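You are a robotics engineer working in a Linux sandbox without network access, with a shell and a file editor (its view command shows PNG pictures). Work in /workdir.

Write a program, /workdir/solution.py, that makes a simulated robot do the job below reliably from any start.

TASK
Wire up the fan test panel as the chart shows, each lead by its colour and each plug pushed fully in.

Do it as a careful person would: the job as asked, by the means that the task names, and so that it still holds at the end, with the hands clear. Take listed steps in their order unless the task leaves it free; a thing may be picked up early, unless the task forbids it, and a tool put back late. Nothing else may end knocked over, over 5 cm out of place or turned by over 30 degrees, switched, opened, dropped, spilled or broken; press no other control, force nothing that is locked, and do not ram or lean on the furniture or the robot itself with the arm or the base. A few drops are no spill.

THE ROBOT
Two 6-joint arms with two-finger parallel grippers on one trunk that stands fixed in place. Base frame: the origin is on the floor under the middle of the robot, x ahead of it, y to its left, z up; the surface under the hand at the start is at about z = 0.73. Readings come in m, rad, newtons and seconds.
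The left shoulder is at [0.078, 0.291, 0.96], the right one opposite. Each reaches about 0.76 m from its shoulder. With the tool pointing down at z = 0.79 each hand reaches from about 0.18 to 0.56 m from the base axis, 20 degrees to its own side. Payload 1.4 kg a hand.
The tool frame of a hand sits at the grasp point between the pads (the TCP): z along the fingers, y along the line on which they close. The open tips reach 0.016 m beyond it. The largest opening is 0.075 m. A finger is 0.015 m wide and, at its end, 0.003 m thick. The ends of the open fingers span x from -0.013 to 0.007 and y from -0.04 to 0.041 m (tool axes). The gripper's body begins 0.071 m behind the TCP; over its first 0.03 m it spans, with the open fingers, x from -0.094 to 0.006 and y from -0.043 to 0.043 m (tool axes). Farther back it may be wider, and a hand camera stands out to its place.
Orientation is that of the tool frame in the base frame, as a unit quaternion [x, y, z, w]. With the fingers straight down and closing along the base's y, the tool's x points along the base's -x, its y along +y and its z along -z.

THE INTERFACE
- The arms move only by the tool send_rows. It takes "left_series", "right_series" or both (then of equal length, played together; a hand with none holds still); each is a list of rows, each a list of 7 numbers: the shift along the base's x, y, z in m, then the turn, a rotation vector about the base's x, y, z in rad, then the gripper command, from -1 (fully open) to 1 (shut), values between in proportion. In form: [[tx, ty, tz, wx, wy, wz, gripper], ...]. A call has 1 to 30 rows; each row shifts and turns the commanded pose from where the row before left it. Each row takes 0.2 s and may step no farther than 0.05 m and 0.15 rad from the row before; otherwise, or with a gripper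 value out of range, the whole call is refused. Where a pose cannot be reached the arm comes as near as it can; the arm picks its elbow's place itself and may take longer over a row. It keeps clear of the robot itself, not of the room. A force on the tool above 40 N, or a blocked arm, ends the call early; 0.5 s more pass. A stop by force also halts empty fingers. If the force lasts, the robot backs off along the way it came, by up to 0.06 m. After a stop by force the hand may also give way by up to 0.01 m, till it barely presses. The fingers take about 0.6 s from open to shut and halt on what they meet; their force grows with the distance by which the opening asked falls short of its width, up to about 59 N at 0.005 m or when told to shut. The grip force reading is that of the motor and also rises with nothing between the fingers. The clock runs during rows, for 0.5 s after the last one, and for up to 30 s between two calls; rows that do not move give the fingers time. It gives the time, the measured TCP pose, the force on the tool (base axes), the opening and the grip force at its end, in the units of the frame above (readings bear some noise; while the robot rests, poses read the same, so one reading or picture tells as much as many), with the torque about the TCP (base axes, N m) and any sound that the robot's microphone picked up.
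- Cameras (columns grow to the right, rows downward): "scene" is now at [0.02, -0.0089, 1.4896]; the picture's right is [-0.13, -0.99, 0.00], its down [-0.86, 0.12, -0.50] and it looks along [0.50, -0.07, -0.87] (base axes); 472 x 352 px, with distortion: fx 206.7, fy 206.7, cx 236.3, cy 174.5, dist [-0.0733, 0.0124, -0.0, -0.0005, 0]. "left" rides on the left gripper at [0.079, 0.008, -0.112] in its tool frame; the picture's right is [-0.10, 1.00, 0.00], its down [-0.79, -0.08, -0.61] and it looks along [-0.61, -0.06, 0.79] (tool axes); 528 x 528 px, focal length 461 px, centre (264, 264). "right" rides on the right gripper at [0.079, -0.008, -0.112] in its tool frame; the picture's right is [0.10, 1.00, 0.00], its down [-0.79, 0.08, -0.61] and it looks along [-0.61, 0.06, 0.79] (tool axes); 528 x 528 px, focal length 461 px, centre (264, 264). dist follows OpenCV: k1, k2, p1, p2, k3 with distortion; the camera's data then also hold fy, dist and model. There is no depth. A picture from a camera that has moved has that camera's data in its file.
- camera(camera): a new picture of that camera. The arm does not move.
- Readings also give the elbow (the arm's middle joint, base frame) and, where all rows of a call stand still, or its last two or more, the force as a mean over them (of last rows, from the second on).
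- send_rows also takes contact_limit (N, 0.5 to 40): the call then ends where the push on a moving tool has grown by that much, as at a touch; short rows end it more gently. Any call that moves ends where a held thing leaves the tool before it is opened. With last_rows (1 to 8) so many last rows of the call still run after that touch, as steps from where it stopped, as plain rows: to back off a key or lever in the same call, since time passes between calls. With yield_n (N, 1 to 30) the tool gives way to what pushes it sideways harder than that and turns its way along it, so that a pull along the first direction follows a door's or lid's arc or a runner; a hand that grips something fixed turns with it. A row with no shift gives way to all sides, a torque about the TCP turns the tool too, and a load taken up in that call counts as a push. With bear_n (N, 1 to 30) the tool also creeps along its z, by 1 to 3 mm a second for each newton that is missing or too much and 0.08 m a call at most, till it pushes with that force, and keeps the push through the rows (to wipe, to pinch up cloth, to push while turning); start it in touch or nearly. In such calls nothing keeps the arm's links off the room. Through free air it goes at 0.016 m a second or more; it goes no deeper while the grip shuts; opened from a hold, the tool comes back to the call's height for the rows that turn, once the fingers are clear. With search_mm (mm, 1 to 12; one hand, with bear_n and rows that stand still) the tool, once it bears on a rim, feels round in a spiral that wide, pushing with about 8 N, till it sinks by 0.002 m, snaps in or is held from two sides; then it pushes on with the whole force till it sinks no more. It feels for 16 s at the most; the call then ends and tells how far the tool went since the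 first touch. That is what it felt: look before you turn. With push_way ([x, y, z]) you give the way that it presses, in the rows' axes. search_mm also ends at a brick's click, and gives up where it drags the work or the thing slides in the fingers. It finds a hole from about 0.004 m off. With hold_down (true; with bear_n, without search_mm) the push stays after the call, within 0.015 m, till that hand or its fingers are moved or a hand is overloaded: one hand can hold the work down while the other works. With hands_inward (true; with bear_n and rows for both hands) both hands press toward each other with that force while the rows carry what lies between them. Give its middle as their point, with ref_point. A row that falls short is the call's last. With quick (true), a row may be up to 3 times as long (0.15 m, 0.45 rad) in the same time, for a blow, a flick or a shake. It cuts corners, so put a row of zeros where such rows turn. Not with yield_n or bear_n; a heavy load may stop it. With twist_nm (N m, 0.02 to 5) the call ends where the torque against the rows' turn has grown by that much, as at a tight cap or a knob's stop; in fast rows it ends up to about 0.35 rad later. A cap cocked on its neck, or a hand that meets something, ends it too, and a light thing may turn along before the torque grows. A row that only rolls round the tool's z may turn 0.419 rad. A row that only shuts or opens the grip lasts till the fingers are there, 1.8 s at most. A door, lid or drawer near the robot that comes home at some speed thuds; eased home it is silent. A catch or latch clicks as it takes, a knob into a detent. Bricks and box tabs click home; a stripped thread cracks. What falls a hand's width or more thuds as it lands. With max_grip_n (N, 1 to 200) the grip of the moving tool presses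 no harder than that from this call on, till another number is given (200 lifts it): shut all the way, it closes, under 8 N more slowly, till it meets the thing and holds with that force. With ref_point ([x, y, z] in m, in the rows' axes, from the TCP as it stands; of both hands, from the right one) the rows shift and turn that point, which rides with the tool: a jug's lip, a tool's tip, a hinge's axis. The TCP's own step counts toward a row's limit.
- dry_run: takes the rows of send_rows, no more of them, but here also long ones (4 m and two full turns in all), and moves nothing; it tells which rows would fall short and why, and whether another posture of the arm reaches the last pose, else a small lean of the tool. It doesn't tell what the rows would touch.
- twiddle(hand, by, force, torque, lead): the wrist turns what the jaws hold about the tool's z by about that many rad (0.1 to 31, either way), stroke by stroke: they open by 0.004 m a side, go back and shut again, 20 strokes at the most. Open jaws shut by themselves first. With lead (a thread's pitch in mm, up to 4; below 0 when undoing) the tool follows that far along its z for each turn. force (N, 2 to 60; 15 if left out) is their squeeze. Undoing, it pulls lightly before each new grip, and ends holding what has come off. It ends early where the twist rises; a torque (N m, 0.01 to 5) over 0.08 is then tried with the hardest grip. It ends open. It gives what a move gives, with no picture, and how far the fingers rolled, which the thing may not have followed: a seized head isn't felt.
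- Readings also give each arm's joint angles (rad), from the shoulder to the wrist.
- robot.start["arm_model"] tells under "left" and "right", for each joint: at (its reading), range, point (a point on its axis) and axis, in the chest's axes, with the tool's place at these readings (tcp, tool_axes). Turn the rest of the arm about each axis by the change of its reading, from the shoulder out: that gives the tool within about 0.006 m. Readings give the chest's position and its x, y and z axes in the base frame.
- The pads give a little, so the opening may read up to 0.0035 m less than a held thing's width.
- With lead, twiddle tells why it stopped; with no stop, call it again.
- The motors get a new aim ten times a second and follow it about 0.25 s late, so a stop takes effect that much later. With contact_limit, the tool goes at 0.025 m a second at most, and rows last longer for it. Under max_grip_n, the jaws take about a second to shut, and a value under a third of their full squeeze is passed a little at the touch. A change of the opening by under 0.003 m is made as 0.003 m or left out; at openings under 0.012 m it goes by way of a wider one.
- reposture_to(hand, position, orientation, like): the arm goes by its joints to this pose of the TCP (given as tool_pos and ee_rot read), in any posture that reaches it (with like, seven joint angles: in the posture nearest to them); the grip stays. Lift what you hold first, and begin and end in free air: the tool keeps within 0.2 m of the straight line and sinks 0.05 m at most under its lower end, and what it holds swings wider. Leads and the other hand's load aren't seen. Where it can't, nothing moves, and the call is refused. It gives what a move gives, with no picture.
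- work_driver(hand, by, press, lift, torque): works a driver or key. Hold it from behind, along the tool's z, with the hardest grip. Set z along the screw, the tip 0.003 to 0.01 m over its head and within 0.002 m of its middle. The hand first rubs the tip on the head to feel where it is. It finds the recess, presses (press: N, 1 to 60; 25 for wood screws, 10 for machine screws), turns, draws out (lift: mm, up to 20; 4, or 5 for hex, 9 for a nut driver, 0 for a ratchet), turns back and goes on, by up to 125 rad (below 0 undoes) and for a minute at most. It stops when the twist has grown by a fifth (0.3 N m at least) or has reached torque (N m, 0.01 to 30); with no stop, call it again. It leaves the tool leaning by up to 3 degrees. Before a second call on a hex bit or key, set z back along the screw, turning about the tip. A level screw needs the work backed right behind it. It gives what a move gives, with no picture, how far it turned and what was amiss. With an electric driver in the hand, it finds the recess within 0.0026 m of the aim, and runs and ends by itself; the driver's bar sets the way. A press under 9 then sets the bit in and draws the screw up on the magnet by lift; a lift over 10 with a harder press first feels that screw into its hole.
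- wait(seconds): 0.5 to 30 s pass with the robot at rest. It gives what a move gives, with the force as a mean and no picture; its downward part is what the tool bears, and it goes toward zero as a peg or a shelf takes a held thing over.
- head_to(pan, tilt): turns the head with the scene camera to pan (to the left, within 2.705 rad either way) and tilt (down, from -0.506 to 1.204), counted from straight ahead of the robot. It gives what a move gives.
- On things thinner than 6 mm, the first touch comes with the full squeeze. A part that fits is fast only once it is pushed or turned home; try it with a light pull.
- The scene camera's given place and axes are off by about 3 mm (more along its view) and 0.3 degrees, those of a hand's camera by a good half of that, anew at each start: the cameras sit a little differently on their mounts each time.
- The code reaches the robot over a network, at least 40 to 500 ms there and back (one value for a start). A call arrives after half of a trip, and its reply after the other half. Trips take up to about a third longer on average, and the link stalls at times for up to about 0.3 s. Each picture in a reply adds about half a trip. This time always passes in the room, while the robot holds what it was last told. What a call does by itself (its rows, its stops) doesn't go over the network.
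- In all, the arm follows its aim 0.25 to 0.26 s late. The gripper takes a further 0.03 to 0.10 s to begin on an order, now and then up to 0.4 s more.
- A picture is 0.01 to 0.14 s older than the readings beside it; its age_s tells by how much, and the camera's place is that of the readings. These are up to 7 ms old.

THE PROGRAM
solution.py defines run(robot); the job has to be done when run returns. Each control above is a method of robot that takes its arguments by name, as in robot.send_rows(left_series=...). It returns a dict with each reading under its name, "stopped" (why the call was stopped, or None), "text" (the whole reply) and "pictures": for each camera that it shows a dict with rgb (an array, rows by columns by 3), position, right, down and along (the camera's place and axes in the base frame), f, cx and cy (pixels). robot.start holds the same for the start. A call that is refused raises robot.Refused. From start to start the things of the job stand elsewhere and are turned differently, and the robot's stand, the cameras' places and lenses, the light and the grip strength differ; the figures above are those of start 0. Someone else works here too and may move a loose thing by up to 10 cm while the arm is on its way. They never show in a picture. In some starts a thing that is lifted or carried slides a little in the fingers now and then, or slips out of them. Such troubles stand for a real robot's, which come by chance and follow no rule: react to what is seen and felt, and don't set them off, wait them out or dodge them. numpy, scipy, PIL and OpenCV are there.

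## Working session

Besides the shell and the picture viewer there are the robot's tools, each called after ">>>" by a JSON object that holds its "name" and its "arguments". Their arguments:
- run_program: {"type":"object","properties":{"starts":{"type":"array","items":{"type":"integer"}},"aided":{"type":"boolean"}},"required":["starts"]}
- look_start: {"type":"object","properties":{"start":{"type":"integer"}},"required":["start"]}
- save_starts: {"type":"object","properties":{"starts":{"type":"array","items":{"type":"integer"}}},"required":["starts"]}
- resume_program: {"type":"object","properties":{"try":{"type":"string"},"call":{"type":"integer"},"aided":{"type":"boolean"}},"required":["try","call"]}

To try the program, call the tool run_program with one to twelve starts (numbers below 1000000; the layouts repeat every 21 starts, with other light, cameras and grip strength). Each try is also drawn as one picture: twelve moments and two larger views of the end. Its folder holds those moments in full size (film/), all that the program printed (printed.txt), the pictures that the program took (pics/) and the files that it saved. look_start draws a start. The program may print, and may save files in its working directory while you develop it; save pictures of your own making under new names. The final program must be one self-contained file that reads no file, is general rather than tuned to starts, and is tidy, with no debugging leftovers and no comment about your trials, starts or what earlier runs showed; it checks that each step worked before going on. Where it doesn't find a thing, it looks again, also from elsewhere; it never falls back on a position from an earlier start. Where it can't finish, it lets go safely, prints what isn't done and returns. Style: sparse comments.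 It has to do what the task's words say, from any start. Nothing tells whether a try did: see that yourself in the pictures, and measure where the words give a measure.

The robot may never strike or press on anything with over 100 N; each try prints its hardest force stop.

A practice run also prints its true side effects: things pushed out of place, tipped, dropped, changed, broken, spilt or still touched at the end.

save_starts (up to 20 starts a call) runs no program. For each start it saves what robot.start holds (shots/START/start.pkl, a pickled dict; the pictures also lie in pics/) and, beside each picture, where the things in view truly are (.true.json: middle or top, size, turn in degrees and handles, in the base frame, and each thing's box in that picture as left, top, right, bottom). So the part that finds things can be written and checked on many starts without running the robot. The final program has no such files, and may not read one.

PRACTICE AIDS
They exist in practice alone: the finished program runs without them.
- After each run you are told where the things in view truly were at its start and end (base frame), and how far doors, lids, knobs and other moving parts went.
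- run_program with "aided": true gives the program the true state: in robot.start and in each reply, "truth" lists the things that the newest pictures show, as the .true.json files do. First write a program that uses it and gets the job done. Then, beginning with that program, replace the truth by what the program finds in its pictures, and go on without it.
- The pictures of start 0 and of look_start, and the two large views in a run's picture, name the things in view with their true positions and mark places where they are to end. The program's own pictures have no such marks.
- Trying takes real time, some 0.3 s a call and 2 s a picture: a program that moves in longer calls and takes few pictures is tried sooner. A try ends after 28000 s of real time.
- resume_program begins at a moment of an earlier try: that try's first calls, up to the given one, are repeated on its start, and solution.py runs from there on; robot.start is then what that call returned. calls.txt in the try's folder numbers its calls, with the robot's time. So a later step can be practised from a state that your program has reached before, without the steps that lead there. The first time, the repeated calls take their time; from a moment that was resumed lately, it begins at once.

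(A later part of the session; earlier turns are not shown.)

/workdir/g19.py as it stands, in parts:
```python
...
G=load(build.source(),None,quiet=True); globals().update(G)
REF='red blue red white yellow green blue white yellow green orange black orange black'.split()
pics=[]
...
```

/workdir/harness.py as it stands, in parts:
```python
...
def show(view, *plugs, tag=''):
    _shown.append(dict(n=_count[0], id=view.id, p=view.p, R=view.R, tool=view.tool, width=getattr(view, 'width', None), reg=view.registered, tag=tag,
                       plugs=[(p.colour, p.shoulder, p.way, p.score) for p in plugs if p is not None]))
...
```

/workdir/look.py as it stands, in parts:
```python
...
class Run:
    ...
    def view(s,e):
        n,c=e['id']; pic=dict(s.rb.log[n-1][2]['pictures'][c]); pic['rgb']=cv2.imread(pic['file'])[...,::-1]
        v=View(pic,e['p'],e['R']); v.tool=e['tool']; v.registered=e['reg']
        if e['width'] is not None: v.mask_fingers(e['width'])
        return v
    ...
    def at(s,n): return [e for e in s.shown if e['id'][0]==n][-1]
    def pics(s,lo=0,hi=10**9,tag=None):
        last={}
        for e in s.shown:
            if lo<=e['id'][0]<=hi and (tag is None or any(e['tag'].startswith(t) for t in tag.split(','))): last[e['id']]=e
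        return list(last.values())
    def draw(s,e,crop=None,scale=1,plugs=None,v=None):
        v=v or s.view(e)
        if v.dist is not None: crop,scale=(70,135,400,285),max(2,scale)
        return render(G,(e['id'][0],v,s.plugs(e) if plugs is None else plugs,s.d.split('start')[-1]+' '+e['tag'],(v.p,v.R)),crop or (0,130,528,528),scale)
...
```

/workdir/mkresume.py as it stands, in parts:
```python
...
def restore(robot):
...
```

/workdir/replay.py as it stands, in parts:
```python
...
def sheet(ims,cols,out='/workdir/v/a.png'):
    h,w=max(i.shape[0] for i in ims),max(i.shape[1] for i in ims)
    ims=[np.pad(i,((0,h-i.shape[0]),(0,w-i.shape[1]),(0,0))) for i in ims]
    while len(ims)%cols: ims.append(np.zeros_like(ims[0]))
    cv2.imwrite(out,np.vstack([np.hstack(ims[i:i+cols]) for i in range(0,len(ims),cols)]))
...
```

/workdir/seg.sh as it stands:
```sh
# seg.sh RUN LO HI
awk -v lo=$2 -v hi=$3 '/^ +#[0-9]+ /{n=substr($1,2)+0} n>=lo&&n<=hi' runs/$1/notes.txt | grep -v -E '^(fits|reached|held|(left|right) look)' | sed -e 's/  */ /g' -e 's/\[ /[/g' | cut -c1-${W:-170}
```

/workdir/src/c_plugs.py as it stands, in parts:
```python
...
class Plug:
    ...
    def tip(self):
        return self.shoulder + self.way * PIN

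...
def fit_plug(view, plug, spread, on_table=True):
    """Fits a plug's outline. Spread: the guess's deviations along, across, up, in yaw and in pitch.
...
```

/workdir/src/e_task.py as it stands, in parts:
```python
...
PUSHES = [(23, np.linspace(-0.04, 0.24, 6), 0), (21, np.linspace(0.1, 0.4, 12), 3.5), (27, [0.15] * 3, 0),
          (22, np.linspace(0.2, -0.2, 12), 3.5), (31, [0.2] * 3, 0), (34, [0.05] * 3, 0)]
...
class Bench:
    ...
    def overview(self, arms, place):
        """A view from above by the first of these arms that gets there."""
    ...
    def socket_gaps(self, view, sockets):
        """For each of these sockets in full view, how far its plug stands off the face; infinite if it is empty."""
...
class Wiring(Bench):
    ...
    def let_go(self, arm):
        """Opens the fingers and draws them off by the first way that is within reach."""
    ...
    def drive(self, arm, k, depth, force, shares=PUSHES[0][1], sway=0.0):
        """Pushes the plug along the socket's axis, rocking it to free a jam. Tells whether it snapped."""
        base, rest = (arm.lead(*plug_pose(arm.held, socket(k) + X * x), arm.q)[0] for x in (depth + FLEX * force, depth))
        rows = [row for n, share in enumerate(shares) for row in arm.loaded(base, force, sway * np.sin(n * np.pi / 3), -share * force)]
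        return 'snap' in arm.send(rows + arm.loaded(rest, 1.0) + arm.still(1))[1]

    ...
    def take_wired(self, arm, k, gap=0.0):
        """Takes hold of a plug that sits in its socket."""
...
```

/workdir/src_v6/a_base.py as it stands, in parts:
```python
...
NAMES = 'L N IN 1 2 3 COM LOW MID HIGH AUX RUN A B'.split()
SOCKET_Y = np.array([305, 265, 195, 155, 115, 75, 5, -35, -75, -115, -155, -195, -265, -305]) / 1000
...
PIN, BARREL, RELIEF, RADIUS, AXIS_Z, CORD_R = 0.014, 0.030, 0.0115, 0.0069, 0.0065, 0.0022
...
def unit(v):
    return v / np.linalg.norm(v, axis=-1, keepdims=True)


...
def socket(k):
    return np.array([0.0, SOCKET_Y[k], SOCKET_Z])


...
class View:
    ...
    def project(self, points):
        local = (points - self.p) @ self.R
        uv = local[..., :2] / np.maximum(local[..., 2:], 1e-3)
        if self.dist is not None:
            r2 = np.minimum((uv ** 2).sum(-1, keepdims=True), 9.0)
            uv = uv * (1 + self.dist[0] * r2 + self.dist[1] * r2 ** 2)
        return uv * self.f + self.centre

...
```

```bash
cd /workdir && cat ends.py; cat sm.sh; for s in 24 25 26 27 30 31 34 36 41 49 50 61; do echo "== $s: $(grep -c SETBACK runs/025_start$s/notes.txt) setbacks, $(grep -c '^MOVE' runs/025_start$s/notes.txt) moves, $(grep -c '^HOIST' runs/025_start$s/notes.txt) hoists, $(grep -c '^DRAW' runs/025_start$s/notes.txt) draws, $(grep -c 'PUSH AGAIN' runs/025_start$s/notes.txt) again"; grep '^gaps' runs/025_start$s/notes.txt | tail -6 | sed -e 's/np.float64//g' -e "s/[(')]//g" -e 's/gaps//' | tr -d '\n' | cut -c1-420; echo; done
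```

```text
import sys,glob,cv2,os
from replay import sheet
ims=[]
for d in sys.argv[1:]:
    f=sorted(glob.glob(f'runs/{d}/pics/*_scene.png'),key=lambda f:int(os.path.basename(f).split('_')[0]))[-1]
    im=cv2.resize(cv2.imread(f)[135:285,70:400],None,fx=2.5,fy=2.5,interpolation=cv2.INTER_CUBIC); cv2.putText(im,d,(5,18),0,.6,(0,255,255),2); ims.append(im)
sheet(ims,2)
python3 summ.py ${N:-60} "$@" 2>&1 | sed -e 's/the plug is not where it was seen/notseen/g; s/no hand gets at the plug/nohand/g; s/the grip on the cord reads/cordgrip/g; s/the grip reads/grip/g; s/, /,/g; s/stopped in row [0-9]* (\([lr]\)[^|]*force[^|!]*/FORCE\1/g'
== 24: 1 setbacks, 2 moves, 1 hoists, 0 draws, 0 again
 {L: -0.4, N: -1.5} {L: -1.0, IN: -1.1, 1: 0.4, 2: 0.1, COM: -1.7} {IN: -1.5, 3: -1.3, COM: -1.3, HIGH: -1.5} {3: -1.1, LOW: 0.2, MID: 0.4, HIGH: 0.0} {HIGH: -0.4, AUX: 0.5, RUN: -1.0} {AUX: 0.5, A: 0.0, B: -1.0}

== 25: 1 setbacks, 1 moves, 1 hoists, 0 draws, 0 again
 {L: -1.3, N: -1.2} {L: -0.9, IN: -1.2, 1: 0.6, 2: 0.4} {IN: -1.2, 2: 0.2, 3: -1.4, COM: -1.1} {3: -1.7, COM: -2.1, LOW: 0.5, MID: 0.2, HIGH: -2.0} {LOW: 0.3, HIGH: -1.2, AUX: 0.1, RUN: -1.0, B: -1.2} {A: -0.1, B: -1.1}

== 26: 2 setbacks, 4 moves, 1 hoists, 0 draws, 0 again
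 {L: -0.9, N: -1.2, 1: 0.3} {L: -1.1, IN: -1.2, 1: 0.5, 2: 0.2, COM: 1.4} {IN: -1.8, 3: -1.5, COM: 1.2, HIGH: -1.3} {3: -1.0, COM: 1.3, LOW: 0.5, MID: 0.1, HIGH: -1.4, RUN: -1.0} {HIGH: -1.9, AUX: 0.1, RUN: -1.2} {A: -0.0, B: -1.0}

== 27: 1 setbacks, 1 moves, 2 hoists, 0 draws, 0 again
 {L: -1.2, N: 0.7} {L: -0.7, IN: -1.2, 1: 0.2, 2: 0.1, COM: -1.1} {IN: -1.6, 3: -1.4, COM: -1.3, HIGH: -1.3} {COM: -1.8, LOW: 0.3, MID: 0.5, HIGH: -1.4} {LOW: 0.3, HIGH: -1.0, AUX: 0.1, RUN: -1.0, B: -1.0} {AUX: -0.2, A: -0.0, B: -0.9}

== 30: 1 setbacks, 0 moves, 1 hoists, 0 draws, 0 again
 {L: -1.0, N: -1.4} {L: -0.9, IN: -1.1, 1: 0.4, 2: 0.1} {3: -1.4, COM: -1.3} {3: -1.4, LOW: 0.4, MID: 0.4, HIGH: -1.5} {LOW: 0.4, HIGH: -1.2, AUX: 0.1, RUN: -1.0, B: -1.2} {A: 0.4, B: -1.0}

== 31: 0 setbacks, 2 moves, 1 hoists, 0 draws, 0 again
 {L: -1.2, N: -1.1} {L: 0.3, IN: -1.1, 1: 0.4, 2: 0.3, COM: -1.4} {IN: -1.5, 3: 1.0, COM: -1.1} {COM: -1.1, LOW: 1.0, MID: 0.4, HIGH: -1.3, RUN: -1.2} {LOW: 0.9, HIGH: -1.0, AUX: 0.3, RUN: -0.9, B: -1.2} {A: -1.1, B: -0.9}

== 34: 2 setbacks, 7 moves, 1 hoists, 0 draws, 0 again
 {L: -0.9, N: -1.3} {L: -1.0, IN: -1.2, 1: 0.4, 2: 0.4, COM: -1.0} {IN: -1.7, 3: -1.5, COM: -1.2, HIGH: -1.4} {COM: -1.8, LOW: 0.7, MID: 0.4, HIGH: -1.9} {LOW: 0.3, HIGH: -0.9, AUX: 0.1, RUN: -1.0, B: -1.1} {AUX: 0.3, A: 0.1, B: -1.0}

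== 36: 2 setbacks, 1 moves, 1 hoists, 0 draws, 0 again
 {L: -1.0, N: -1.3, 1: 0.5} {L: 0.4, IN: -1.1, 1: 0.5, 2: 0.2, COM: -1.5} {IN: -1.6, 2: -0.1, 3: -1.3, COM: -1.4} {COM: -1.6, LOW: 0.7, MID: 0.2, HIGH: -1.6} {LOW: 0.5, HIGH: -1.3, AUX: 1.0, RUN: -0.9, B: -0.8} {AUX: 1.2, A: 0.1, B: -0.9}

== 41: 3 setbacks, 4 moves, 3 hoists, 0 draws, 0 again
 {L: -1.3, N: -1.3} {L: -1.1, IN: -1.2, 1: 0.4, 2: 0.2} {IN: -1.2, 3: -1.5, COM: -1.5} {COM: -0.4, LOW: 0.5, MID: 0.4, HIGH: -1.8} {LOW: 0.4, HIGH: -1.4, AUX: 0.4, RUN: -0.9, B: 0.9} {AUX: 0.4, A: -0.3, B: 0.8}

== 49: 1 setbacks, 3 moves, 1 hoists, 0 draws, 0 again
 {L: -0.9, N: -1.1, 1: 0.4} {L: -1.1, IN: -1.2, 1: 0.4, 2: 0.4} {IN: -1.6, 3: -1.2, COM: 2.1} {3: -1.4, LOW: 0.4, MID: 0.4, HIGH: -1.3} {HIGH: -1.7, AUX: 0.5, RUN: -0.8} {AUX: 0.4, A: 0.6, B: -1.0}

== 50: 0 setbacks, 0 moves, 1 hoists, 0 draws, 0 again
 {L: -1.1, N: -1.1, 1: 0.5} {L: 0.3, IN: -1.3, 1: 0.9, 2: 0.1} {IN: -1.1, 2: 0.0, 3: -1.4, COM: -1.4} {COM: -1.5, LOW: 0.5, MID: 0.3, HIGH: -1.5} {COM: -0.2, HIGH: -1.7, AUX: 1.2, RUN: -0.9} {AUX: 0.7, A: -1.3, B: -0.9}

== 61: 3 setbacks, 3 moves, 1 hoists, 0 draws, 0 again
 {L: -1.2, N: -1.3} {L: -0.8, IN: -1.3, 1: 0.3, 2: 1.3} {IN: -1.5, 2: 1.3, 3: -1.3, COM: -1.2} {3: -1.0, COM: -1.5, LOW: 0.4, MID: 0.4, HIGH: -1.3, RUN: -0.4} {HIGH: -1.7, AUX: 0.4, RUN: -1.2} {A: 0.6, B: -1.1}
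```

```bash
cd /workdir && ls runs/025_start49 && cat > g92.py <<'E'
from look import *
ims=[]
for name,k in (('025_start26',6),('025_start49',6),('025_start24',6),('025_start31',5),('025_start41',13),('025_start61',4),('025_start50',10),('025_start36',10)):
    r=Run(name); c=0
    for e in r.pics(tag='inspect')[-6:]:
        v=r.view(e); u=527-v.project(socket(k)-0.015*X)
        if (u>50).all() and (u<478).all() and (v.at(v.project(socket(k) - np.outer([0, 0.02, 0.04], X)), v.free) > 0.99).all() and c<2:
            c+=1; u=u.astype(int)
            fit = fit_plug(v, Plug('red blue red white yellow green blue white yellow green orange black orange black'.split()[k], socket(k) - 0.002 * X, X), [0.004, 0.0004, 0.0004, 0.02, 0.02], False)
            im=r.draw(e,(u[0]-45,u[1]-45,u[0]+45,u[1]+45),4,[fit] if fit else [],v); im[:24]=0
            cv2.putText(im,'%s %s %.1f %.2f'%(name[-2:],NAMES[k],-fit.shoulder[0]*1000,fit.score) if fit else 'none',(2,18),0,0.6,(0,255,255),1); ims.append(im)
sheet(ims,5)
E
python3 g92.py
```

```text
calls.txt
film
film.png
log.pkl
notes.txt
pics
printed.txt
shown.pkl
solution.py
```

View /workdir/v/a.png

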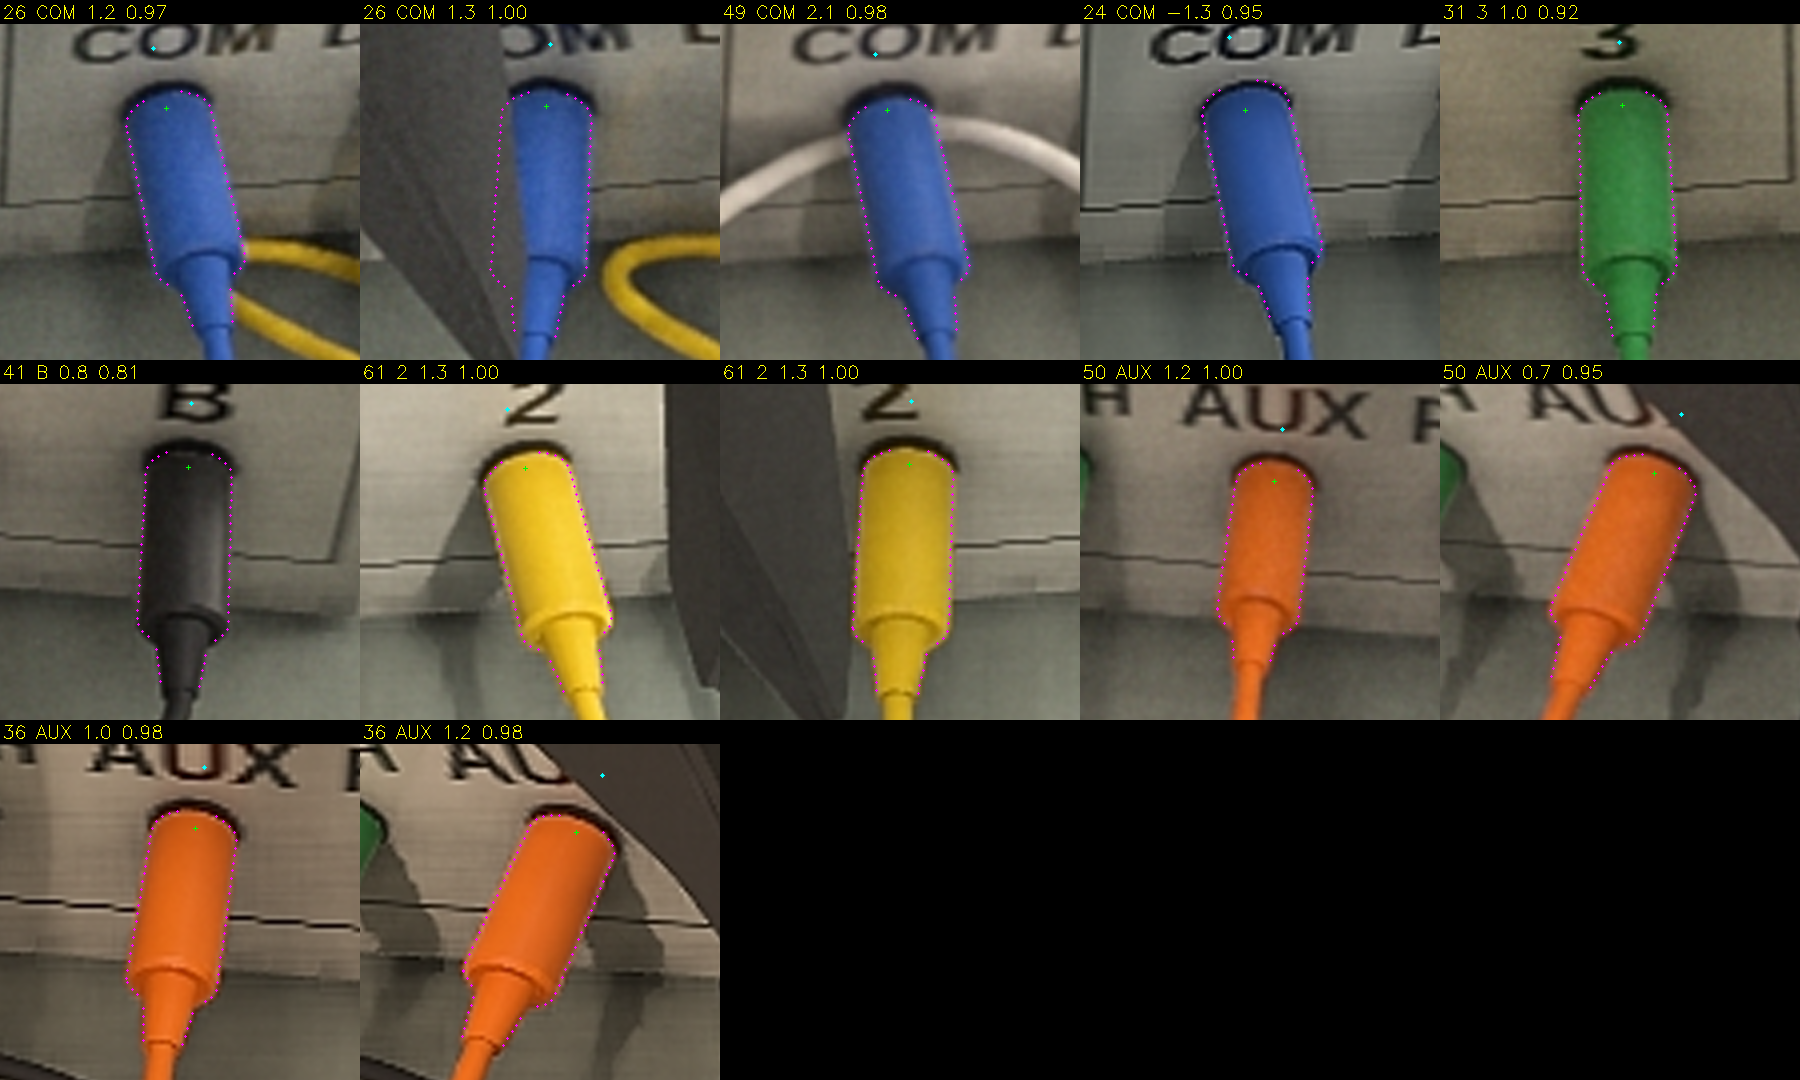

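```bash
cd /workdir && cat > g93.py <<'E'
import glob,sys,re,collections,numpy as np
rows=[]
for d in sorted(sum((glob.glob('runs/'+g) for g in sys.argv[1:]),[])):
    seq=[];last={};gaps=collections.defaultdict(list)
    for l in open(d+'/notes.txt'):
        w=l.split()
        if not w: continue
        if w[0]=='PLAN': seq=[]
        if w[0]=='test': seq.append('t%.0f'%float(l.split('[')[1].split()[0])+'!'*('True' in l))
        if w[0]=='seat': seq.append('%s:%.0f%s'%(w[1],float(l.split('[')[1].split()[0]),'!'*('snap' in l)))
        if w[0]=='RESULT': last[w[1]]=seq; gaps[w[1]]=[]; seq=[]
        if w[0]=='gaps':
            for k,g in re.findall(r"'(\w+)': (?:np.float64\()?(-?[\d.]+)",l): gaps[k].append(float(g))
    for k in last:
        if gaps[k]: rows.append((max(gaps[k]),d[5:].replace('_start','/'),k,gaps[k],' '.join(last[k])))
rows.sort(reverse=True)
for r in rows[:32]: print(*r[1:])
print(len(rows),'snapped in test:',sum(r[4].endswith('!') and r[4].split()[-1][0]=='t' for r in rows))
for r in rows:
    if r[4].split()[-1][0]=='t': print('   ',*r[1:])
E
python3 g93.py '024_*' '025_*' | head -70
```

```text
024/32 1 [3.8, 0.4] t5 23:5 21:6 27:5 22:5 31:5 34:10
025/49 COM [2.1] t9 23:11 21:11 27:11 22:11 31:12 34:12!
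024/21 1 [1.5] t14 23:15!
025/26 COM [1.4, 1.2, 1.3] t11!
025/61 2 [1.3, 1.3] t9 23:14!
025/50 AUX [1.2, 0.7] t7 23:10 21:10 27:13!
025/36 AUX [1.0, 1.2] t7 23:11!
025/31 LOW [1.0, 0.9] t10 23:14!
025/31 3 [1.0] t8 23:13!
024/39 AUX [1.0] t12!
025/50 1 [0.5, 0.9] t8 23:13!
025/41 B [0.9, 0.8] t8 23:12!
025/36 LOW [0.7, 0.5] t12!
025/34 LOW [0.7, 0.3] t9 23:14!
025/27 N [0.7] t8 23:12!
024/37 AUX [0.7] t9 23:13!
024/32 AUX [0.5, 0.7] t7 23:12!
024/28 MID [0.4, 0.7] t9 23:14!
025/61 A [0.6] t7 23:13!
025/49 A [0.6] t8 23:13!
025/25 1 [0.6] t8 23:14!
024/38 LOW [0.6, 0.4] t14!
024/37 3 [0.6, 0.5] t6 23:11!
024/35 MID [0.6] t6 23:11!
024/33 LOW [0.6] t10 23:14!
024/32 LOW [0.6] t-1 t13!
024/32 A [0.6] t9 23:15!
024/29 1 [0.6] t8 23:14!
024/22 1 [0.6] t10 23:12!
024/21 LOW [0.6, 0.5] t8 23:13!
025/50 LOW [0.5] t8 23:14!
025/49 AUX [0.5, 0.4] t7 23:11!
321 snapped in test: 24
    025/26 COM [1.4, 1.2, 1.3] t11!
    024/39 AUX [1.0] t12!
    025/36 LOW [0.7, 0.5] t12!
    024/38 LOW [0.6, 0.4] t14!
    024/32 LOW [0.6] t-1 t13!
    025/36 L [-1.0, 0.4] t13!
    025/34 1 [0.4] t14!
    024/38 MID [0.4] t-0 t13!
    024/38 2 [0.4] t11!
    024/28 AUX [0.4, 0.4, 0.4, 0.4] t13!
    024/38 AUX [0.2, 0.2] t12!
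    024/28 L [-1.0, -0.7, -1.0, -0.9] t14!
    025/36 B [-0.8, -0.9] t15!
    025/31 RUN [-1.2, -0.9] t15!
    024/23 L [-1.1, -0.9] t14!
    024/33 3 [-1.0, -1.4] t12!
    024/29 IN [-1.0, -1.5] t12!
    024/22 N [-1.1] t15!
    025/26 N [-1.2] t14!
    024/37 A [-1.2] t13!
    025/36 COM [-1.5, -1.4, -1.6] t-0 t13!
    024/39 COM [-1.5, -1.4, -2.0] t13!
    024/35 3 [-1.4, -1.6] t12!
    025/34 3 [-1.5] t13!
```

```bash
cd /workdir && cat > g94.py <<'E'
from look import *
CH='red blue red white yellow green blue white yellow green orange black orange black'.split()
def edge_gap(v,k):
    # where the plug's own colour ends along the top of the barrel
    xs=np.arange(-0.008,0.0041,0.0002); s=unit((v.p-socket(k))*[0,1,1])
    pts=socket(k)+np.outer(xs,X)+s*(RADIUS-0.0004)
    rgb=v.at(v.project(pts),v.rgb); a=rgb[:8].mean(0); t=(rgb@a)/(a@a)
    lo=t[20:].min(); i=np.argmax(t<(1+lo)/2)
    return -xs[i]*1000
for name,k in (('025_start26',6),('025_start49',6),('025_start24',6),('025_start31',5),('025_start61',4),('025_start50',10),('025_start36',10),('025_start31',7),('025_start24',4),('025_start24',5)):
    r=Run(name); n=0
    for l in open(r.d+'/notes.txt'):
        w=l.split()
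        if w and w[0][0]=='#': n=int(w[0][1:])
        if w[:2]==['RESULT',NAMES[k]]: n0=n
    out=[]
    for e in r.pics(n0+1):
        if e['id'][1]=='scene' or not e['reg']: continue
        if abs(e['p'][1]-SOCKET_Y[k])>0.12 or e['p'][2]<0.16: continue
        v=r.view(e)
        if (v.at(v.project(socket(k) - np.outer([0, 0.02, 0.04], X)), v.free) > 0.99).all(): out.append('#%d %.1f'%(e['id'][0],edge_gap(v,k)))
    print(name,NAMES[k],n0,' '.join(out))
E
python3 g94.py
```

```text
025_start26 COM 449 #520 1.8 #522 1.6
025_start49 COM 346 #537 2.6
025_start24 COM 353 #448 0.8
025_start31 3 208 #243 2.2 #416 1.8
025_start61 2 266 #359 1.6 #422 1.6 #515 1.8 #517 1.6
025_start50 AUX 420 #434 1.4
025_start36 AUX 437 #476 1.4
025_start31 LOW 143 #189 1.4 #287 1.4 #329 1.0 #419 1.4
025_start24 2 178 #325 -0.2 #446 0.4
025_start24 3 154 #272 0.8 #325 0.0 #448 0.8
```

```bash
cd /workdir && cat mkresume.py; cat r3.py; W=150 sh seg.sh 025_start31 203 210; W=150 sh seg.sh 025_start49 330 348; sed -n 204,210p runs/025_start31/calls.txt | cut -c1-150
```

```text
"""python3 mkresume.py RUN:CALL[,RUN:CALL...] extra.py -> solution.py with the job's state at those calls built in"""
from replay import *
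import base64,zlib,copy
def plain(o):
    if type(o).__name__ in('Plug','Lettering'): return ('obj',type(o).__name__,plain(o.__dict__))
    if isinstance(o,dict): return {k:plain(v) for k,v in o.items()}
    if isinstance(o,(list,tuple)): return type(o)(plain(v) for v in o)
    return copy.deepcopy(o)
def state(name,N):
    cache=f'/workdir/v/state_{name}_{N}.pkl'
    if os.path.exists(cache): return pickle.load(open(cache,'rb'))
    d='/workdir/runs/'+name; rb=Fake(d,N); G=load(open(d+'/solution.py').read().split('import pickle as _pickle')[0],rb,True); out={}; jobs=[]
    init=G['Bench'].__init__
    def new(self,r): init(self,r); jobs.append(self)
    G['Bench'].__init__=new
    def hook(fn):
        old=getattr(G['Arm'],fn)
        def f(self,*a,**k):
            r=old(self,*a,**k)
            if rb.n==N:
                j=jobs[0]; skip=('robot','chain','chains','calibration','arms')
                out.update(job=plain({k:v for k,v in j.__dict__.items() if k not in skip}),cal=plain({k:v for k,v in j.calibration.__dict__.items() if k not in skip}),
                           arms=[plain({k:v for k,v in a.__dict__.items() if k not in skip}) for a in j.arms],model=rb.start['arm_model'],chest=rb.start['chest position'])
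            return r
        setattr(G['Arm'],fn,f)
    hook('send'); hook('look')
    try: G['run'](rb)
    except End: pass
    out['key']=np.r_[rb.log[N-1][2]['left_tool_pos'],rb.log[N-1][2]['right_tool_pos']]
    pickle.dump(out,open(cache,'wb')); return out
RESTORE='''
import base64 as _b, zlib as _z, pickle as _p
def restore(robot):
    def live(o):
        if isinstance(o, tuple) and len(o) == 3 and isinstance(o[0], str) and o[0] == 'obj':
            x = object.__new__(globals()[o[1]]); x.__dict__.update(live(o[2])); return x
        if isinstance(o, dict): return {k: live(v) for k, v in o.items()}
        if isinstance(o, (list, tuple)): return type(o)(live(v) for v in o)
        return o
    key = np.r_[robot.start['left_tool_pos'], robot.start['right_tool_pos']]
    s = min(_p.loads(_z.decompress(_b.b64decode(_STATES))), key=lambda s: norm(s['key'] - key)); print('state off by', norm(s['key'] - key))
    robot.start['arm_model'], robot.start['chest position'] = s['model'], s['chest']
    job = Wiring(robot); job.__dict__.update(live(s['job'])); job.calibration.__dict__.update(live(s['cal']))
    for arm, own in zip(job.arms, s['arms']): arm.__dict__.update(live(own))
    return job
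'''
if __name__=='__main__':
    states=[state(a.split(':')[0],int(a.split(':')[1])) for a in sys.argv[1].split(',')]
    open('/workdir/v/restore.py','w').write('_STATES = %r\n'%base64.b64encode(zlib.compress(pickle.dumps(states))).decode()+RESTORE)
    s=build.source(['/workdir/v/restore.py',sys.argv[2]])+open('/workdir/harness.py').read(); compile(s,'s','exec'); open('/workdir/solution.py','w').write(s); print(len(s))
from replay import *
D=[]
for d in ('runs/007_start2','runs/007_start10'):
    G,rb=replay(d,own=True,quiet=True)
    for side in ('left','right'):
        a=G['Arm'](rb,side); rows=[]
        for n,v,_,tag,_ in G['shown']:
            if tag and tag[0]==side and v.registered:
                own=np.array([-.03,0,.035])
                p,R,J,_=a.chain.forward(tag[1])
                Jt=J[:3]+np.cross(J[3:].T,R@own).T
                rows.append((v.tool[0]+v.tool[1]@own-p-R@own,G['rotvec'](v.tool[1]@R.T),tag[1],tag[2],Jt,J[3:]))
        D.append([np.array(x) for x in zip(*rows)]); print(d,side,len(rows))
pickle.dump(D,open('back.pkl','wb'))
 #203 send_rows t=315.6 
 left at [-46.95 75.31 52.76] lag [-0.91 -20.93 7.5 -5.45 -6.32 -5.28] F [-1.1 -0.6 -1.6] w 12.100 
steer [-1.55 0.21 0.51] error [0.11 -1.49]
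 #204 send_rows t=316.9 
 left at [-43.44 74.49 55.36] lag [0.67 -18.49 9.2 5.72 -10.25 -6.3 ] F [-4.3 0.4 -1.6] w 12.100 
 #205 camera t=None 
touch [-0.1 -1.41 3.1 ]
slide -0.099 3.096
 #206 send_rows t=318.5 
 left at [-43.89 74.01 54.72] lag [0.04 7.96 9.39 8.88 -11.74 -6.2 ] F [-6.8 2.2 1.6] w 12.100 
slide 1.702 3.217
 #207 send_rows t=321.2 
 left at [-37.62 73.3 52.77] lag [-3.29 -4.17 12.11 -5.53 -4.41 -4.07] F [0.8 -1.3 0.6] w 12.100 
test 3 touched 1.702 tip [7.71 -1.72 -0.27] False
 #208 send_rows t=324.9 
 left at [-32.73 74.3 52.81] lag [-0.26 -7.71 22.14 -18.39 -3.14 -0.28] F [2.9 -1.5 0.2] w 12.100 snap
seat 23 tip [12.53 -0.7 -0.51] snap
RESULT 3 True
 #209 send_rows t=326.1 
 left at [-32.36 74.08 53.69] lag [-1.95 -1.25 6.89 -10.24 -0.09 -0.96] F [-3.9 0.9 0.7] w 23.800 
 #210 send_rows t=327.6 
 left at [-52.13 74.11 95.03] lag [5.02 -24.12 0.3 2. 7.37 -0.13] F [-1.2 0.8 -1.8] w 23.800 
 #330 send_rows t=495.9 
 left at [-100.27 0.64 83.61] lag [9.17 7.93 -2.06 -17.61 16.82 11.1 ] F [-4.8 2.8 1.7] w 12.000 
 #331 send_rows t=497.0 
 left at [-83.36 2.27 58.93] lag [-1.06 15.66 -9.23 -15.28 5.7 -0.58] F [-4.8 1. 2.1] w 12.000 
 #332 send_rows t=498.1 
 left at [-53.97 4.84 47.79] lag [-6.36 10.31 1.18 -11.83 -1.95 -7.92] F [-4.4 2.2 1. ] w 12.000 
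 #333 camera t=None 
steer [-8.59 1.24 -4.94] error [0.33 -0.41]
 #334 send_rows t=500.3 
 left at [-41.35 4.98 52.67] lag [2.51 4.36 16.52 22.29 -0.46 -5.86] F [-2.8 0.1 -0.9] w 12.000 
 #335 camera t=None 
touch [3.54 -0.26 0.7 ]
slide 3.536 0.699
 #336 send_rows t=504.1 
 left at [-37.55 3.67 51.87] lag [2.03 -9.05 19.92 -10.48 6.99 1.97] F [2. -1.5 -0.9] w 12.000 
test COM touched 3.536 tip [8.76 -1.72 -1.16] False
 #337 send_rows t=507.8 
 left at [-35.45 3.11 52.3 ] lag [2.46 -5.84 13.92 -11.79 11.92 0.05] F [3.7 -0.7 -0.2] w 12.000 
seat 23 tip [10.81 -2.41 -0.88] 
 #338 send_rows t=512.3 
 left at [-35.24 3.81 52.41] lag [1.71 -6.85 13.86 -11.91 9.88 0.07] F [4.7 -1.6 -1.5] w 12.000 
seat 21 tip [11.04 -1.6 -0.74] 
 #339 send_rows t=514.3 stopped in row 7 (left hand): the force on the tool passed its limit at 40 N (the readings are from after the stop); the comma
TROUBLE stopped in row 7 (left hand): the force on the tool passed its limit at 40 N (the readings are from after the stop); the commanded pose is now
 #340 reposture_to t=515.2 
 left at [-34.88 4.24 52.43] lag [-1.06 0.21 -0.52 -0.42 1.64 0.12] F [0.9 -0.2 0.2] w 12.000 
seat 27 tip [11.34 -1.3 -0.95] 
 #341 send_rows t=519.1 stopped in row 16 (left hand): the arm was blocked; the commanded pose is now the measured one
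TROUBLE stopped in row 16 (left hand): the arm was blocked; the commanded pose is now the measured one []
 #342 reposture_to t=520.0 
 left at [-35.06 4.33 52.7 ] lag [-1.29 -0.44 -0.94 2.21 -0.33 0.13] F [2. -1.2 -1.5] w 12.000 
seat 22 tip [11.15 -1.31 -0.71] 
 #343 send_rows t=522.1 stopped in row 8 (left hand): the force on the tool passed its limit at 40 N (the readings are from after the stop); the comma
TROUBLE stopped in row 8 (left hand): the force on the tool passed its limit at 40 N (the readings are from after the stop); the commanded pose is now
 #344 reposture_to t=522.9 
 left at [-34.43 4.81 52.13] lag [-1.71 0.36 -3.23 4.75 0.21 -0.04] F [1.5 -0.3 -0.4] w 12.000 
seat 31 tip [11.84 -0.83 -1.02] 
 #345 send_rows t=525.5 stopped in row 9 (left hand): the force on the tool passed its limit at 40 N (the readings are from after the stop); the comma
TROUBLE stopped in row 9 (left hand): the force on the tool passed its limit at 40 N (the readings are from after the stop); the commanded pose is now
 #346 reposture_to t=526.4 
 left at [-34.13 4.25 51.83] lag [-0.88 -0.35 -2.33 2.85 1.62 0.1 ] F [-2.3 -0.4 -0.4] w 12.000 snap
seat 34 tip [12.38 -1.4 -0.3 ] snap
RESULT COM True
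 #347 send_rows t=527.6 
 left at [-34.05 4.4 51.85] lag [-1.05 -0.04 0.05 0.04 -0.32 0.08] F [-0.5 -0.1 -0.1] w 23.800 
 #348 send_rows t=529.1 
 left at [-55.6 5.62 95.09] lag [2.35 -14.86 -12.19 5.64 4.43 4.4 ] F [-1.4 0. -3.7] w 23.800 
204 316.9 s send_rows
205 317.0 s camera
206 318.5 s send_rows
207 321.2 s send_rows
208 324.9 s send_rows
209 326.1 s send_rows
210 327.6 s send_rows
```

```bash
cd /workdir && cat > x10.py <<'E'
def edge_gap(v,k):
    xs=np.arange(-0.008,0.0041,0.0002); s=unit((v.p-socket(k))*[0,1,1])
    pts=socket(k)+np.outer(xs,X)+s*(RADIUS-0.0004)
    rgb=v.at(v.project(pts),v.rgb); a=rgb[:8].mean(0); t=(rgb@a)/(a@a)
    lo=t[20:].min(); i=np.argmax(t<(1+lo)/2)
    return -xs[i]*1000
def run(robot):
    job = restore(robot)
    arm = next(a for a in job.arms if a.held)
    k = int(np.argmin(abs(SOCKET_Y - arm.tip[1])))
    print(NAMES[k], (arm.tip - socket(k)) * 1000)
    def measure():
        for aside in (0.02, -0.02):
            place = socket(k) - 0.04 * X - aside * Y
            v = job.overview([arm], place); show(v, tag='inspect')
            print('gap', edge_gap(v, k), job.socket_gaps(v, [k]))
    print(job.drive(arm, k, 0.01, *PUSHES[0]), (arm.tip - socket(k)) * 1000)
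    job.taken.add(k); job.let_go(arm); measure()
    job.take_wired(arm, k)
    for push in PUSHES[:3]:
        print(job.drive(arm, k, 0.01, *push), (arm.tip - socket(k)) * 1000)
    job.let_go(arm); measure()
E
python3 mkresume.py 025_start31:208,025_start49:346,025_start26:449 x10.py
```

```text
replay ends at 208 send_rows
replay ends at 346 send_rows
replay ends at 449 send_rows
4012361
```

>>> {"name": "resume_program", "arguments": {"try": "025_start31", "call": 208}}

```text
start 31: the program ran to its end; ended at 362 s after 21 calls; force stops 0; side effects: none; picture: runs/026_start31/film.png
truly, at the start (base frame, m): yellow test lead middle [0.308, 0.44, 0.733]; yellow test plug middle [0.443, 0.441, 0.736], turned -104.0 degrees; yellow test plug middle [0.426, 0.375, 0.736], turned -104.0 degrees; red test lead middle [0.317, 0.209, 0.733]; red test plug middle [0.403, 0.313, 0.736], turned -54.0 degrees; red test plug middle [0.442, 0.258, 0.736], turned -54.0 degrees; green test lead middle [0.292, 0.136, 0.734]; green test plug middle [0.419, 0.183, 0.737], turned -82.0 degrees; green test plug middle [0.426, 0.116, 0.736], turned -85.0 degrees; black test lead middle [0.275, -0.049, 0.734]; black test plug middle [0.385, -0.001, 0.736], turned -93.0 degrees; black test plug middle [0.423, -0.071, 0.736], turned -86.0 degrees; white test lead middle [0.254, -0.065, 0.733]; white test plug middle [0.386, -0.037, 0.736], turned -92.0 degrees; white test plug middle [0.383, -0.105, 0.736], turned -92.0 degrees; blue test lead middle [0.275, -0.162, 0.733]
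truly, at the end (base frame, m): yellow test lead middle [0.308, 0.44, 0.733]; yellow test plug middle [0.426, 0.375, 0.736], turned -104.0 degrees; red test lead middle [0.359, 0.303, 0.75]; red test plug middle [0.486, 0.355, 0.772], turned -90.0 degrees; red test plug middle [0.486, 0.245, 0.771], turned -90.0 degrees; green test lead middle [0.366, 0.044, 0.75]; green test plug middle [0.485, 0.125, 0.771], turned -90.0 degrees; green test plug middle [0.486, -0.065, 0.772], turned -91.0 degrees; black test lead middle [0.359, -0.205, 0.752]; black test plug middle [0.486, -0.145, 0.772], turned -90.0 degrees; black test plug middle [0.486, -0.255, 0.772], turned -90.0 degrees; white test lead middle [0.371, 0.083, 0.749]; white test plug middle [0.486, 0.205, 0.772], turned -89.0 degrees; white test plug middle [0.486, 0.015, 0.772], turned -90.0 degrees; blue test lead middle [0.275, -0.162, 0.733]; blue test plug middle [0.408, -0.139, 0.736], turned -95.0 degrees
state off by 0.00026457513110642993
3 [12.53259808 -0.70009823 -0.51169144]
False [12.54314506 -0.97325116 -0.74646224]
gap 1.8000000000000107 {5: np.float64(0.0010808252080788828)}
gap 2.20000000000001 {5: np.float64(0.0011373626147410196)}
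False [14.10458816  0.06556248  1.07721253]
False [14.06826723  0.04767249  0.98348147]
False [14.21308551  0.05636876  1.36303578]
gap 1.8000000000000107 {5: np.float64(0.0008468195312511407)}
gap 2.0000000000000107 {5: np.float64(0.0011003645557380592)}
```

>>> {"name": "resume_program", "arguments": {"try": "025_start49", "call": 346}}

```text
start 49: the program ran to its end; ended at 561 s after 21 calls; force stops 5, the hardest at 40 N; side effects: none; picture: runs/027_start49/film.png
truly, at the start (base frame, m): yellow test lead middle [0.313, 0.553, 0.733]; yellow test plug middle [0.435, 0.496, 0.736], turned -100.0 degrees; red test lead middle [0.262, 0.395, 0.733]; red test plug middle [0.394, 0.432, 0.736], turned -86.0 degrees; red test plug middle [0.391, 0.375, 0.736], turned -86.0 degrees; green test lead middle [0.354, 0.33, 0.733]; green test plug middle [0.483, 0.29, 0.736], turned -121.0 degrees; green test plug middle [0.447, 0.232, 0.736], turned -122.0 degrees; black test lead middle [0.333, 0.068, 0.733]; black test plug middle [0.466, 0.093, 0.736], turned -94.0 degrees; black test plug middle [0.461, 0.025, 0.736], turned -94.0 degrees; white test lead middle [0.336, 0.027, 0.734]; white test plug middle [0.466, 0.062, 0.736], turned -90.0 degrees; white test plug middle [0.466, -0.006, 0.736], turned -90.0 degrees; blue test lead middle [0.305, -0.073, 0.733]; blue test plug middle [0.436, -0.04, 0.736], turned -90.0 degrees
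truly, at the end (base frame, m): yellow test lead middle [0.441, 0.162, 0.76]; yellow test plug middle [0.536, 0.265, 0.772], turned -90.0 degrees; yellow test plug middle [0.536, 0.075, 0.772], turned 89.0 degrees; red test lead middle [0.409, 0.397, 0.75]; red test plug middle [0.536, 0.345, 0.772], turned -90.0 degrees; green test lead middle [0.414, 0.13, 0.751]; green test plug middle [0.536, 0.225, 0.772], turned -90.0 degrees; green test plug middle [0.536, 0.035, 0.772], turned -90.0 degrees; black test lead middle [0.469, -0.036, 0.756]; black test plug middle [0.536, -0.045, 0.772], turned -90.0 degrees; black test plug middle [0.536, -0.154, 0.772], turned -92.0 degrees; white test lead middle [0.506, 0.152, 0.764]; white test plug middle [0.536, 0.305, 0.772], turned 91.0 degrees; white test plug middle [0.536, 0.115, 0.772], turned -90.0 degrees; blue test lead middle [0.355, 0.158, 0.746]; blue test plug middle [0.381, 0.153, 0.741], turned -149.0 degrees
state off by 0.0003999999999999976
COM [12.38173031 -1.39990572 -0.29762614]
False [12.70253345 -0.53442203 -0.72192973]
gap 1.8000000000000107 {6: np.float64(0.0010843295695580572)}
gap 1.8000000000000107 {6: np.float64(0.0010793203524407102)}
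False [13.66813723 -0.42884947 -0.48191123]
False [13.69072489 -0.03533219 -0.24406917]
False [13.78249281 -1.14995057 -0.14781327]
gap 2.6000000000000094 {6: np.float64(0.0020767725709824603)}
gap 2.6000000000000094 {6: np.float64(0.002060528820159776)}
```

>>> {"name": "resume_program", "arguments": {"try": "025_start26", "call": 449}}

```text
start 26: the program ran to its end; ended at 715 s after 22 calls; force stops 0; side effects: none; picture: runs/028_start26/film.png
truly, at the start (base frame, m): yellow test lead middle [0.259, 0.522, 0.733]; yellow test plug middle [0.393, 0.536, 0.736], turned -98.0 degrees; yellow test plug middle [0.383, 0.469, 0.736], turned -98.0 degrees; red test lead middle [0.238, 0.308, 0.732]; red test plug middle [0.372, 0.33, 0.736], turned -95.0 degrees; red test plug middle [0.363, 0.263, 0.736], turned -95.0 degrees; green test lead middle [0.346, 0.338, 0.733]; green test plug middle [0.476, 0.372, 0.736], turned -90.0 degrees; green test plug middle [0.477, 0.304, 0.736], turned -90.0 degrees; black test lead middle [0.337, 0.198, 0.733]; black test plug middle [0.47, 0.219, 0.736], turned -96.0 degrees; black test plug middle [0.464, 0.151, 0.736], turned -96.0 degrees; white test lead middle [0.339, -0.019, 0.733]; white test plug middle [0.433, 0.082, 0.736], turned -55.0 degrees; white test plug middle [0.463, 0.02, 0.736], turned -56.0 degrees; blue test lead middle [0.292, -0.109, 0.734]
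truly, at the end (base frame, m): yellow test lead middle [0.497, 0.146, 0.754]; yellow test plug middle [0.536, 0.265, 0.772], turned -89.0 degrees; yellow test plug middle [0.536, 0.075, 0.772], turned -90.0 degrees; red test lead middle [0.445, 0.333, 0.756]; red test plug middle [0.536, 0.345, 0.772], turned -90.0 degrees; green test lead middle [0.424, 0.139, 0.75]; green test plug middle [0.536, 0.225, 0.772], turned -90.0 degrees; green test plug middle [0.536, 0.035, 0.772], turned 141.0 degrees; black test lead middle [0.424, -0.109, 0.767]; black test plug middle [0.536, -0.045, 0.772], turned -90.0 degrees; black test plug middle [0.536, -0.155, 0.772], turned 89.0 degrees; white test lead middle [0.451, 0.153, 0.753]; white test plug middle [0.536, 0.305, 0.772], turned -89.0 degrees; white test plug middle [0.536, 0.115, 0.772], turned -90.0 degrees; blue test lead middle [0.424, 0.286, 0.75]; blue test plug middle [0.536, 0.155, 0.771], turned -90.0 degrees
state off by 0.0004242640687118818
COM [11.19411176 -2.29272342 -0.1227918 ]
False [12.85371611 -2.75584254 -0.44780734]
gap 1.0000000000000122 {6: np.float64(-0.0012743593340485034)}
gap 0.8000000000000125 {6: np.float64(-0.0013901545346206266)}
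False [14.12267862 -0.54262474  0.48631609]
False [ 1.40560803e+01 -6.33471547e-01  8.93406513e-03]
False [14.17489299 -0.78778453  0.51796458]
gap 1.0000000000000122 {6: np.float64(-0.0002152024137320966)}
gap 1.0000000000000122 {6: np.float64(0.0005529206864877487)}
```

```bash
cd /workdir && cat > g95.py <<'E'
from look import *
ims=[]
for name,k in (('027_start49',6),('026_start31',5)):
    r=Run(name)
    for e in r.pics():
        v=r.view(e); u=527-v.project(socket(k)-0.015*X); u=np.clip(u.astype(int),60,468); print(e['id'],e['tag'])
        ims.append(r.draw(e,(u[0]-60,u[1]-60,u[0]+60,u[1]+60),3,[],v))
sheet(ims,5)
E
python3 g95.py; W=150 sh seg.sh 027_start49 0 30 | grep -v '^ *#.*camera' | head -50
```

```text
(5, 'left') inspect
(7, 'left') inspect
(9, 'left') 
(19, 'left') inspect
(21, 'left') inspect
(5, 'left') inspect
(7, 'left') inspect
(9, 'left') 
(19, 'left') inspect
(21, 'left') inspect
 #1 send_rows t=530.1 
 left at [-33.66 4.65 52.06] lag [2.83 -6.27 11.59 -0.92 5.17 -1. ] F [-3. 1.7 0.1] w 12.000 
 #2 send_rows t=531.4 
 left at [-33.52 4.42 52.51] lag [-0.32 -0.33 1.63 -2.18 0.12 -0.02] F [-2.6 1.7 0.5] w 23.800 
 #3 send_rows t=532.7 
 left at [-53.55 4.63 95.36] lag [0.46 -19.59 -5.6 6.56 5.51 4.04] F [-1.7 0.4 -2.4] w 23.800 
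 #4 send_rows t=534.6 
 left at [-102.77 -13.03 162.73] lag [-4. 23.82 -30.89 14.93 -11.29 7.94] F [-8.6 2.9 -2. ] w 75.000 
gaps {'COM': np.float64(1.1)}
 #6 send_rows t=536.6 
 left at [-98.79 27.19 161.97] lag [-1.12 -27.58 15.72 -10.28 -10.3 -7.1 ] F [7.3 -2.2 0.5] w 75.000 
gaps {'COM': np.float64(1.1)}
 #8 send_rows t=539.1 
 left at [-51.52 3.57 97.08] lag [2.87 -18.14 14.24 -10.18 4.84 0.95] F [3.9 -1.1 -1.1] w 23.600 
 #10 send_rows t=541.5 
 left at [-31.46 6.23 52.21] lag [-1.98 14.02 -5.91 -6.59 -4.66 -7.76] F [-3.5 0.3 0.6] w 23.600 
 #11 send_rows t=542.6 
 left at [-31.3 5.65 52.39] lag [-5.1 14.46 -6.21 -4.91 0.34 -6.74] F [-4.1 1.2 0.9] w 12.000 
 #12 send_rows t=546.5 
 left at [-32.12 4.58 50.15] lag [5.64 -7.98 8.07 8.52 10.61 1.27] F [4.5 -2.6 -0.1] w 12.000 
 #13 send_rows t=551.1 
 left at [-32.12 5.01 50.25] lag [5.24 -6.79 4.92 12.62 7.8 4.21] F [5.7 -2.6 -0.7] w 12.000 
 #14 send_rows t=553.0 stopped in row 7 (left hand): the force on the tool passed its limit at 40 N (the readings are from after the stop); the comman
TROUBLE stopped in row 7 (left hand): the force on the tool passed its limit at 40 N (the readings are from after the stop); the commanded pose is now
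 #15 reposture_to t=553.9 
 left at [-31.91 4.07 50.98] lag [-1.63 0.43 -2.57 3.51 1.5 -0.1 ] F [-0.1 1. 0.5] w 12.000 
 #16 send_rows t=555.2 
 left at [-31.77 4.18 51.05] lag [-0.99 0.06 0.19 0.12 -0.34 0.08] F [1. 0.2 -0.1] w 23.800 
 #17 send_rows t=556.7 
 left at [-53.32 4.99 94.69] lag [-0.29 -12.61 -16.43 12.04 2.52 6.21] F [0.2 -0.3 -3.9] w 23.800 
 #18 send_rows t=558.6 
 left at [-101.39 -13.91 163.23] lag [2.78 14.24 -12.45 4.81 -4.97 5.13] F [-7.1 3.4 -1.8] w 75.000 
gaps {'COM': np.float64(2.1)}
 #20 send_rows t=560.4 
 left at [-100.75 26.66 163.21] lag [-1.76 -11.17 -7.02 2.3 -6.14 -11.71] F [10.3 -3.5 0.1] w 75.000 
gaps {'COM': np.float64(2.1)}
```

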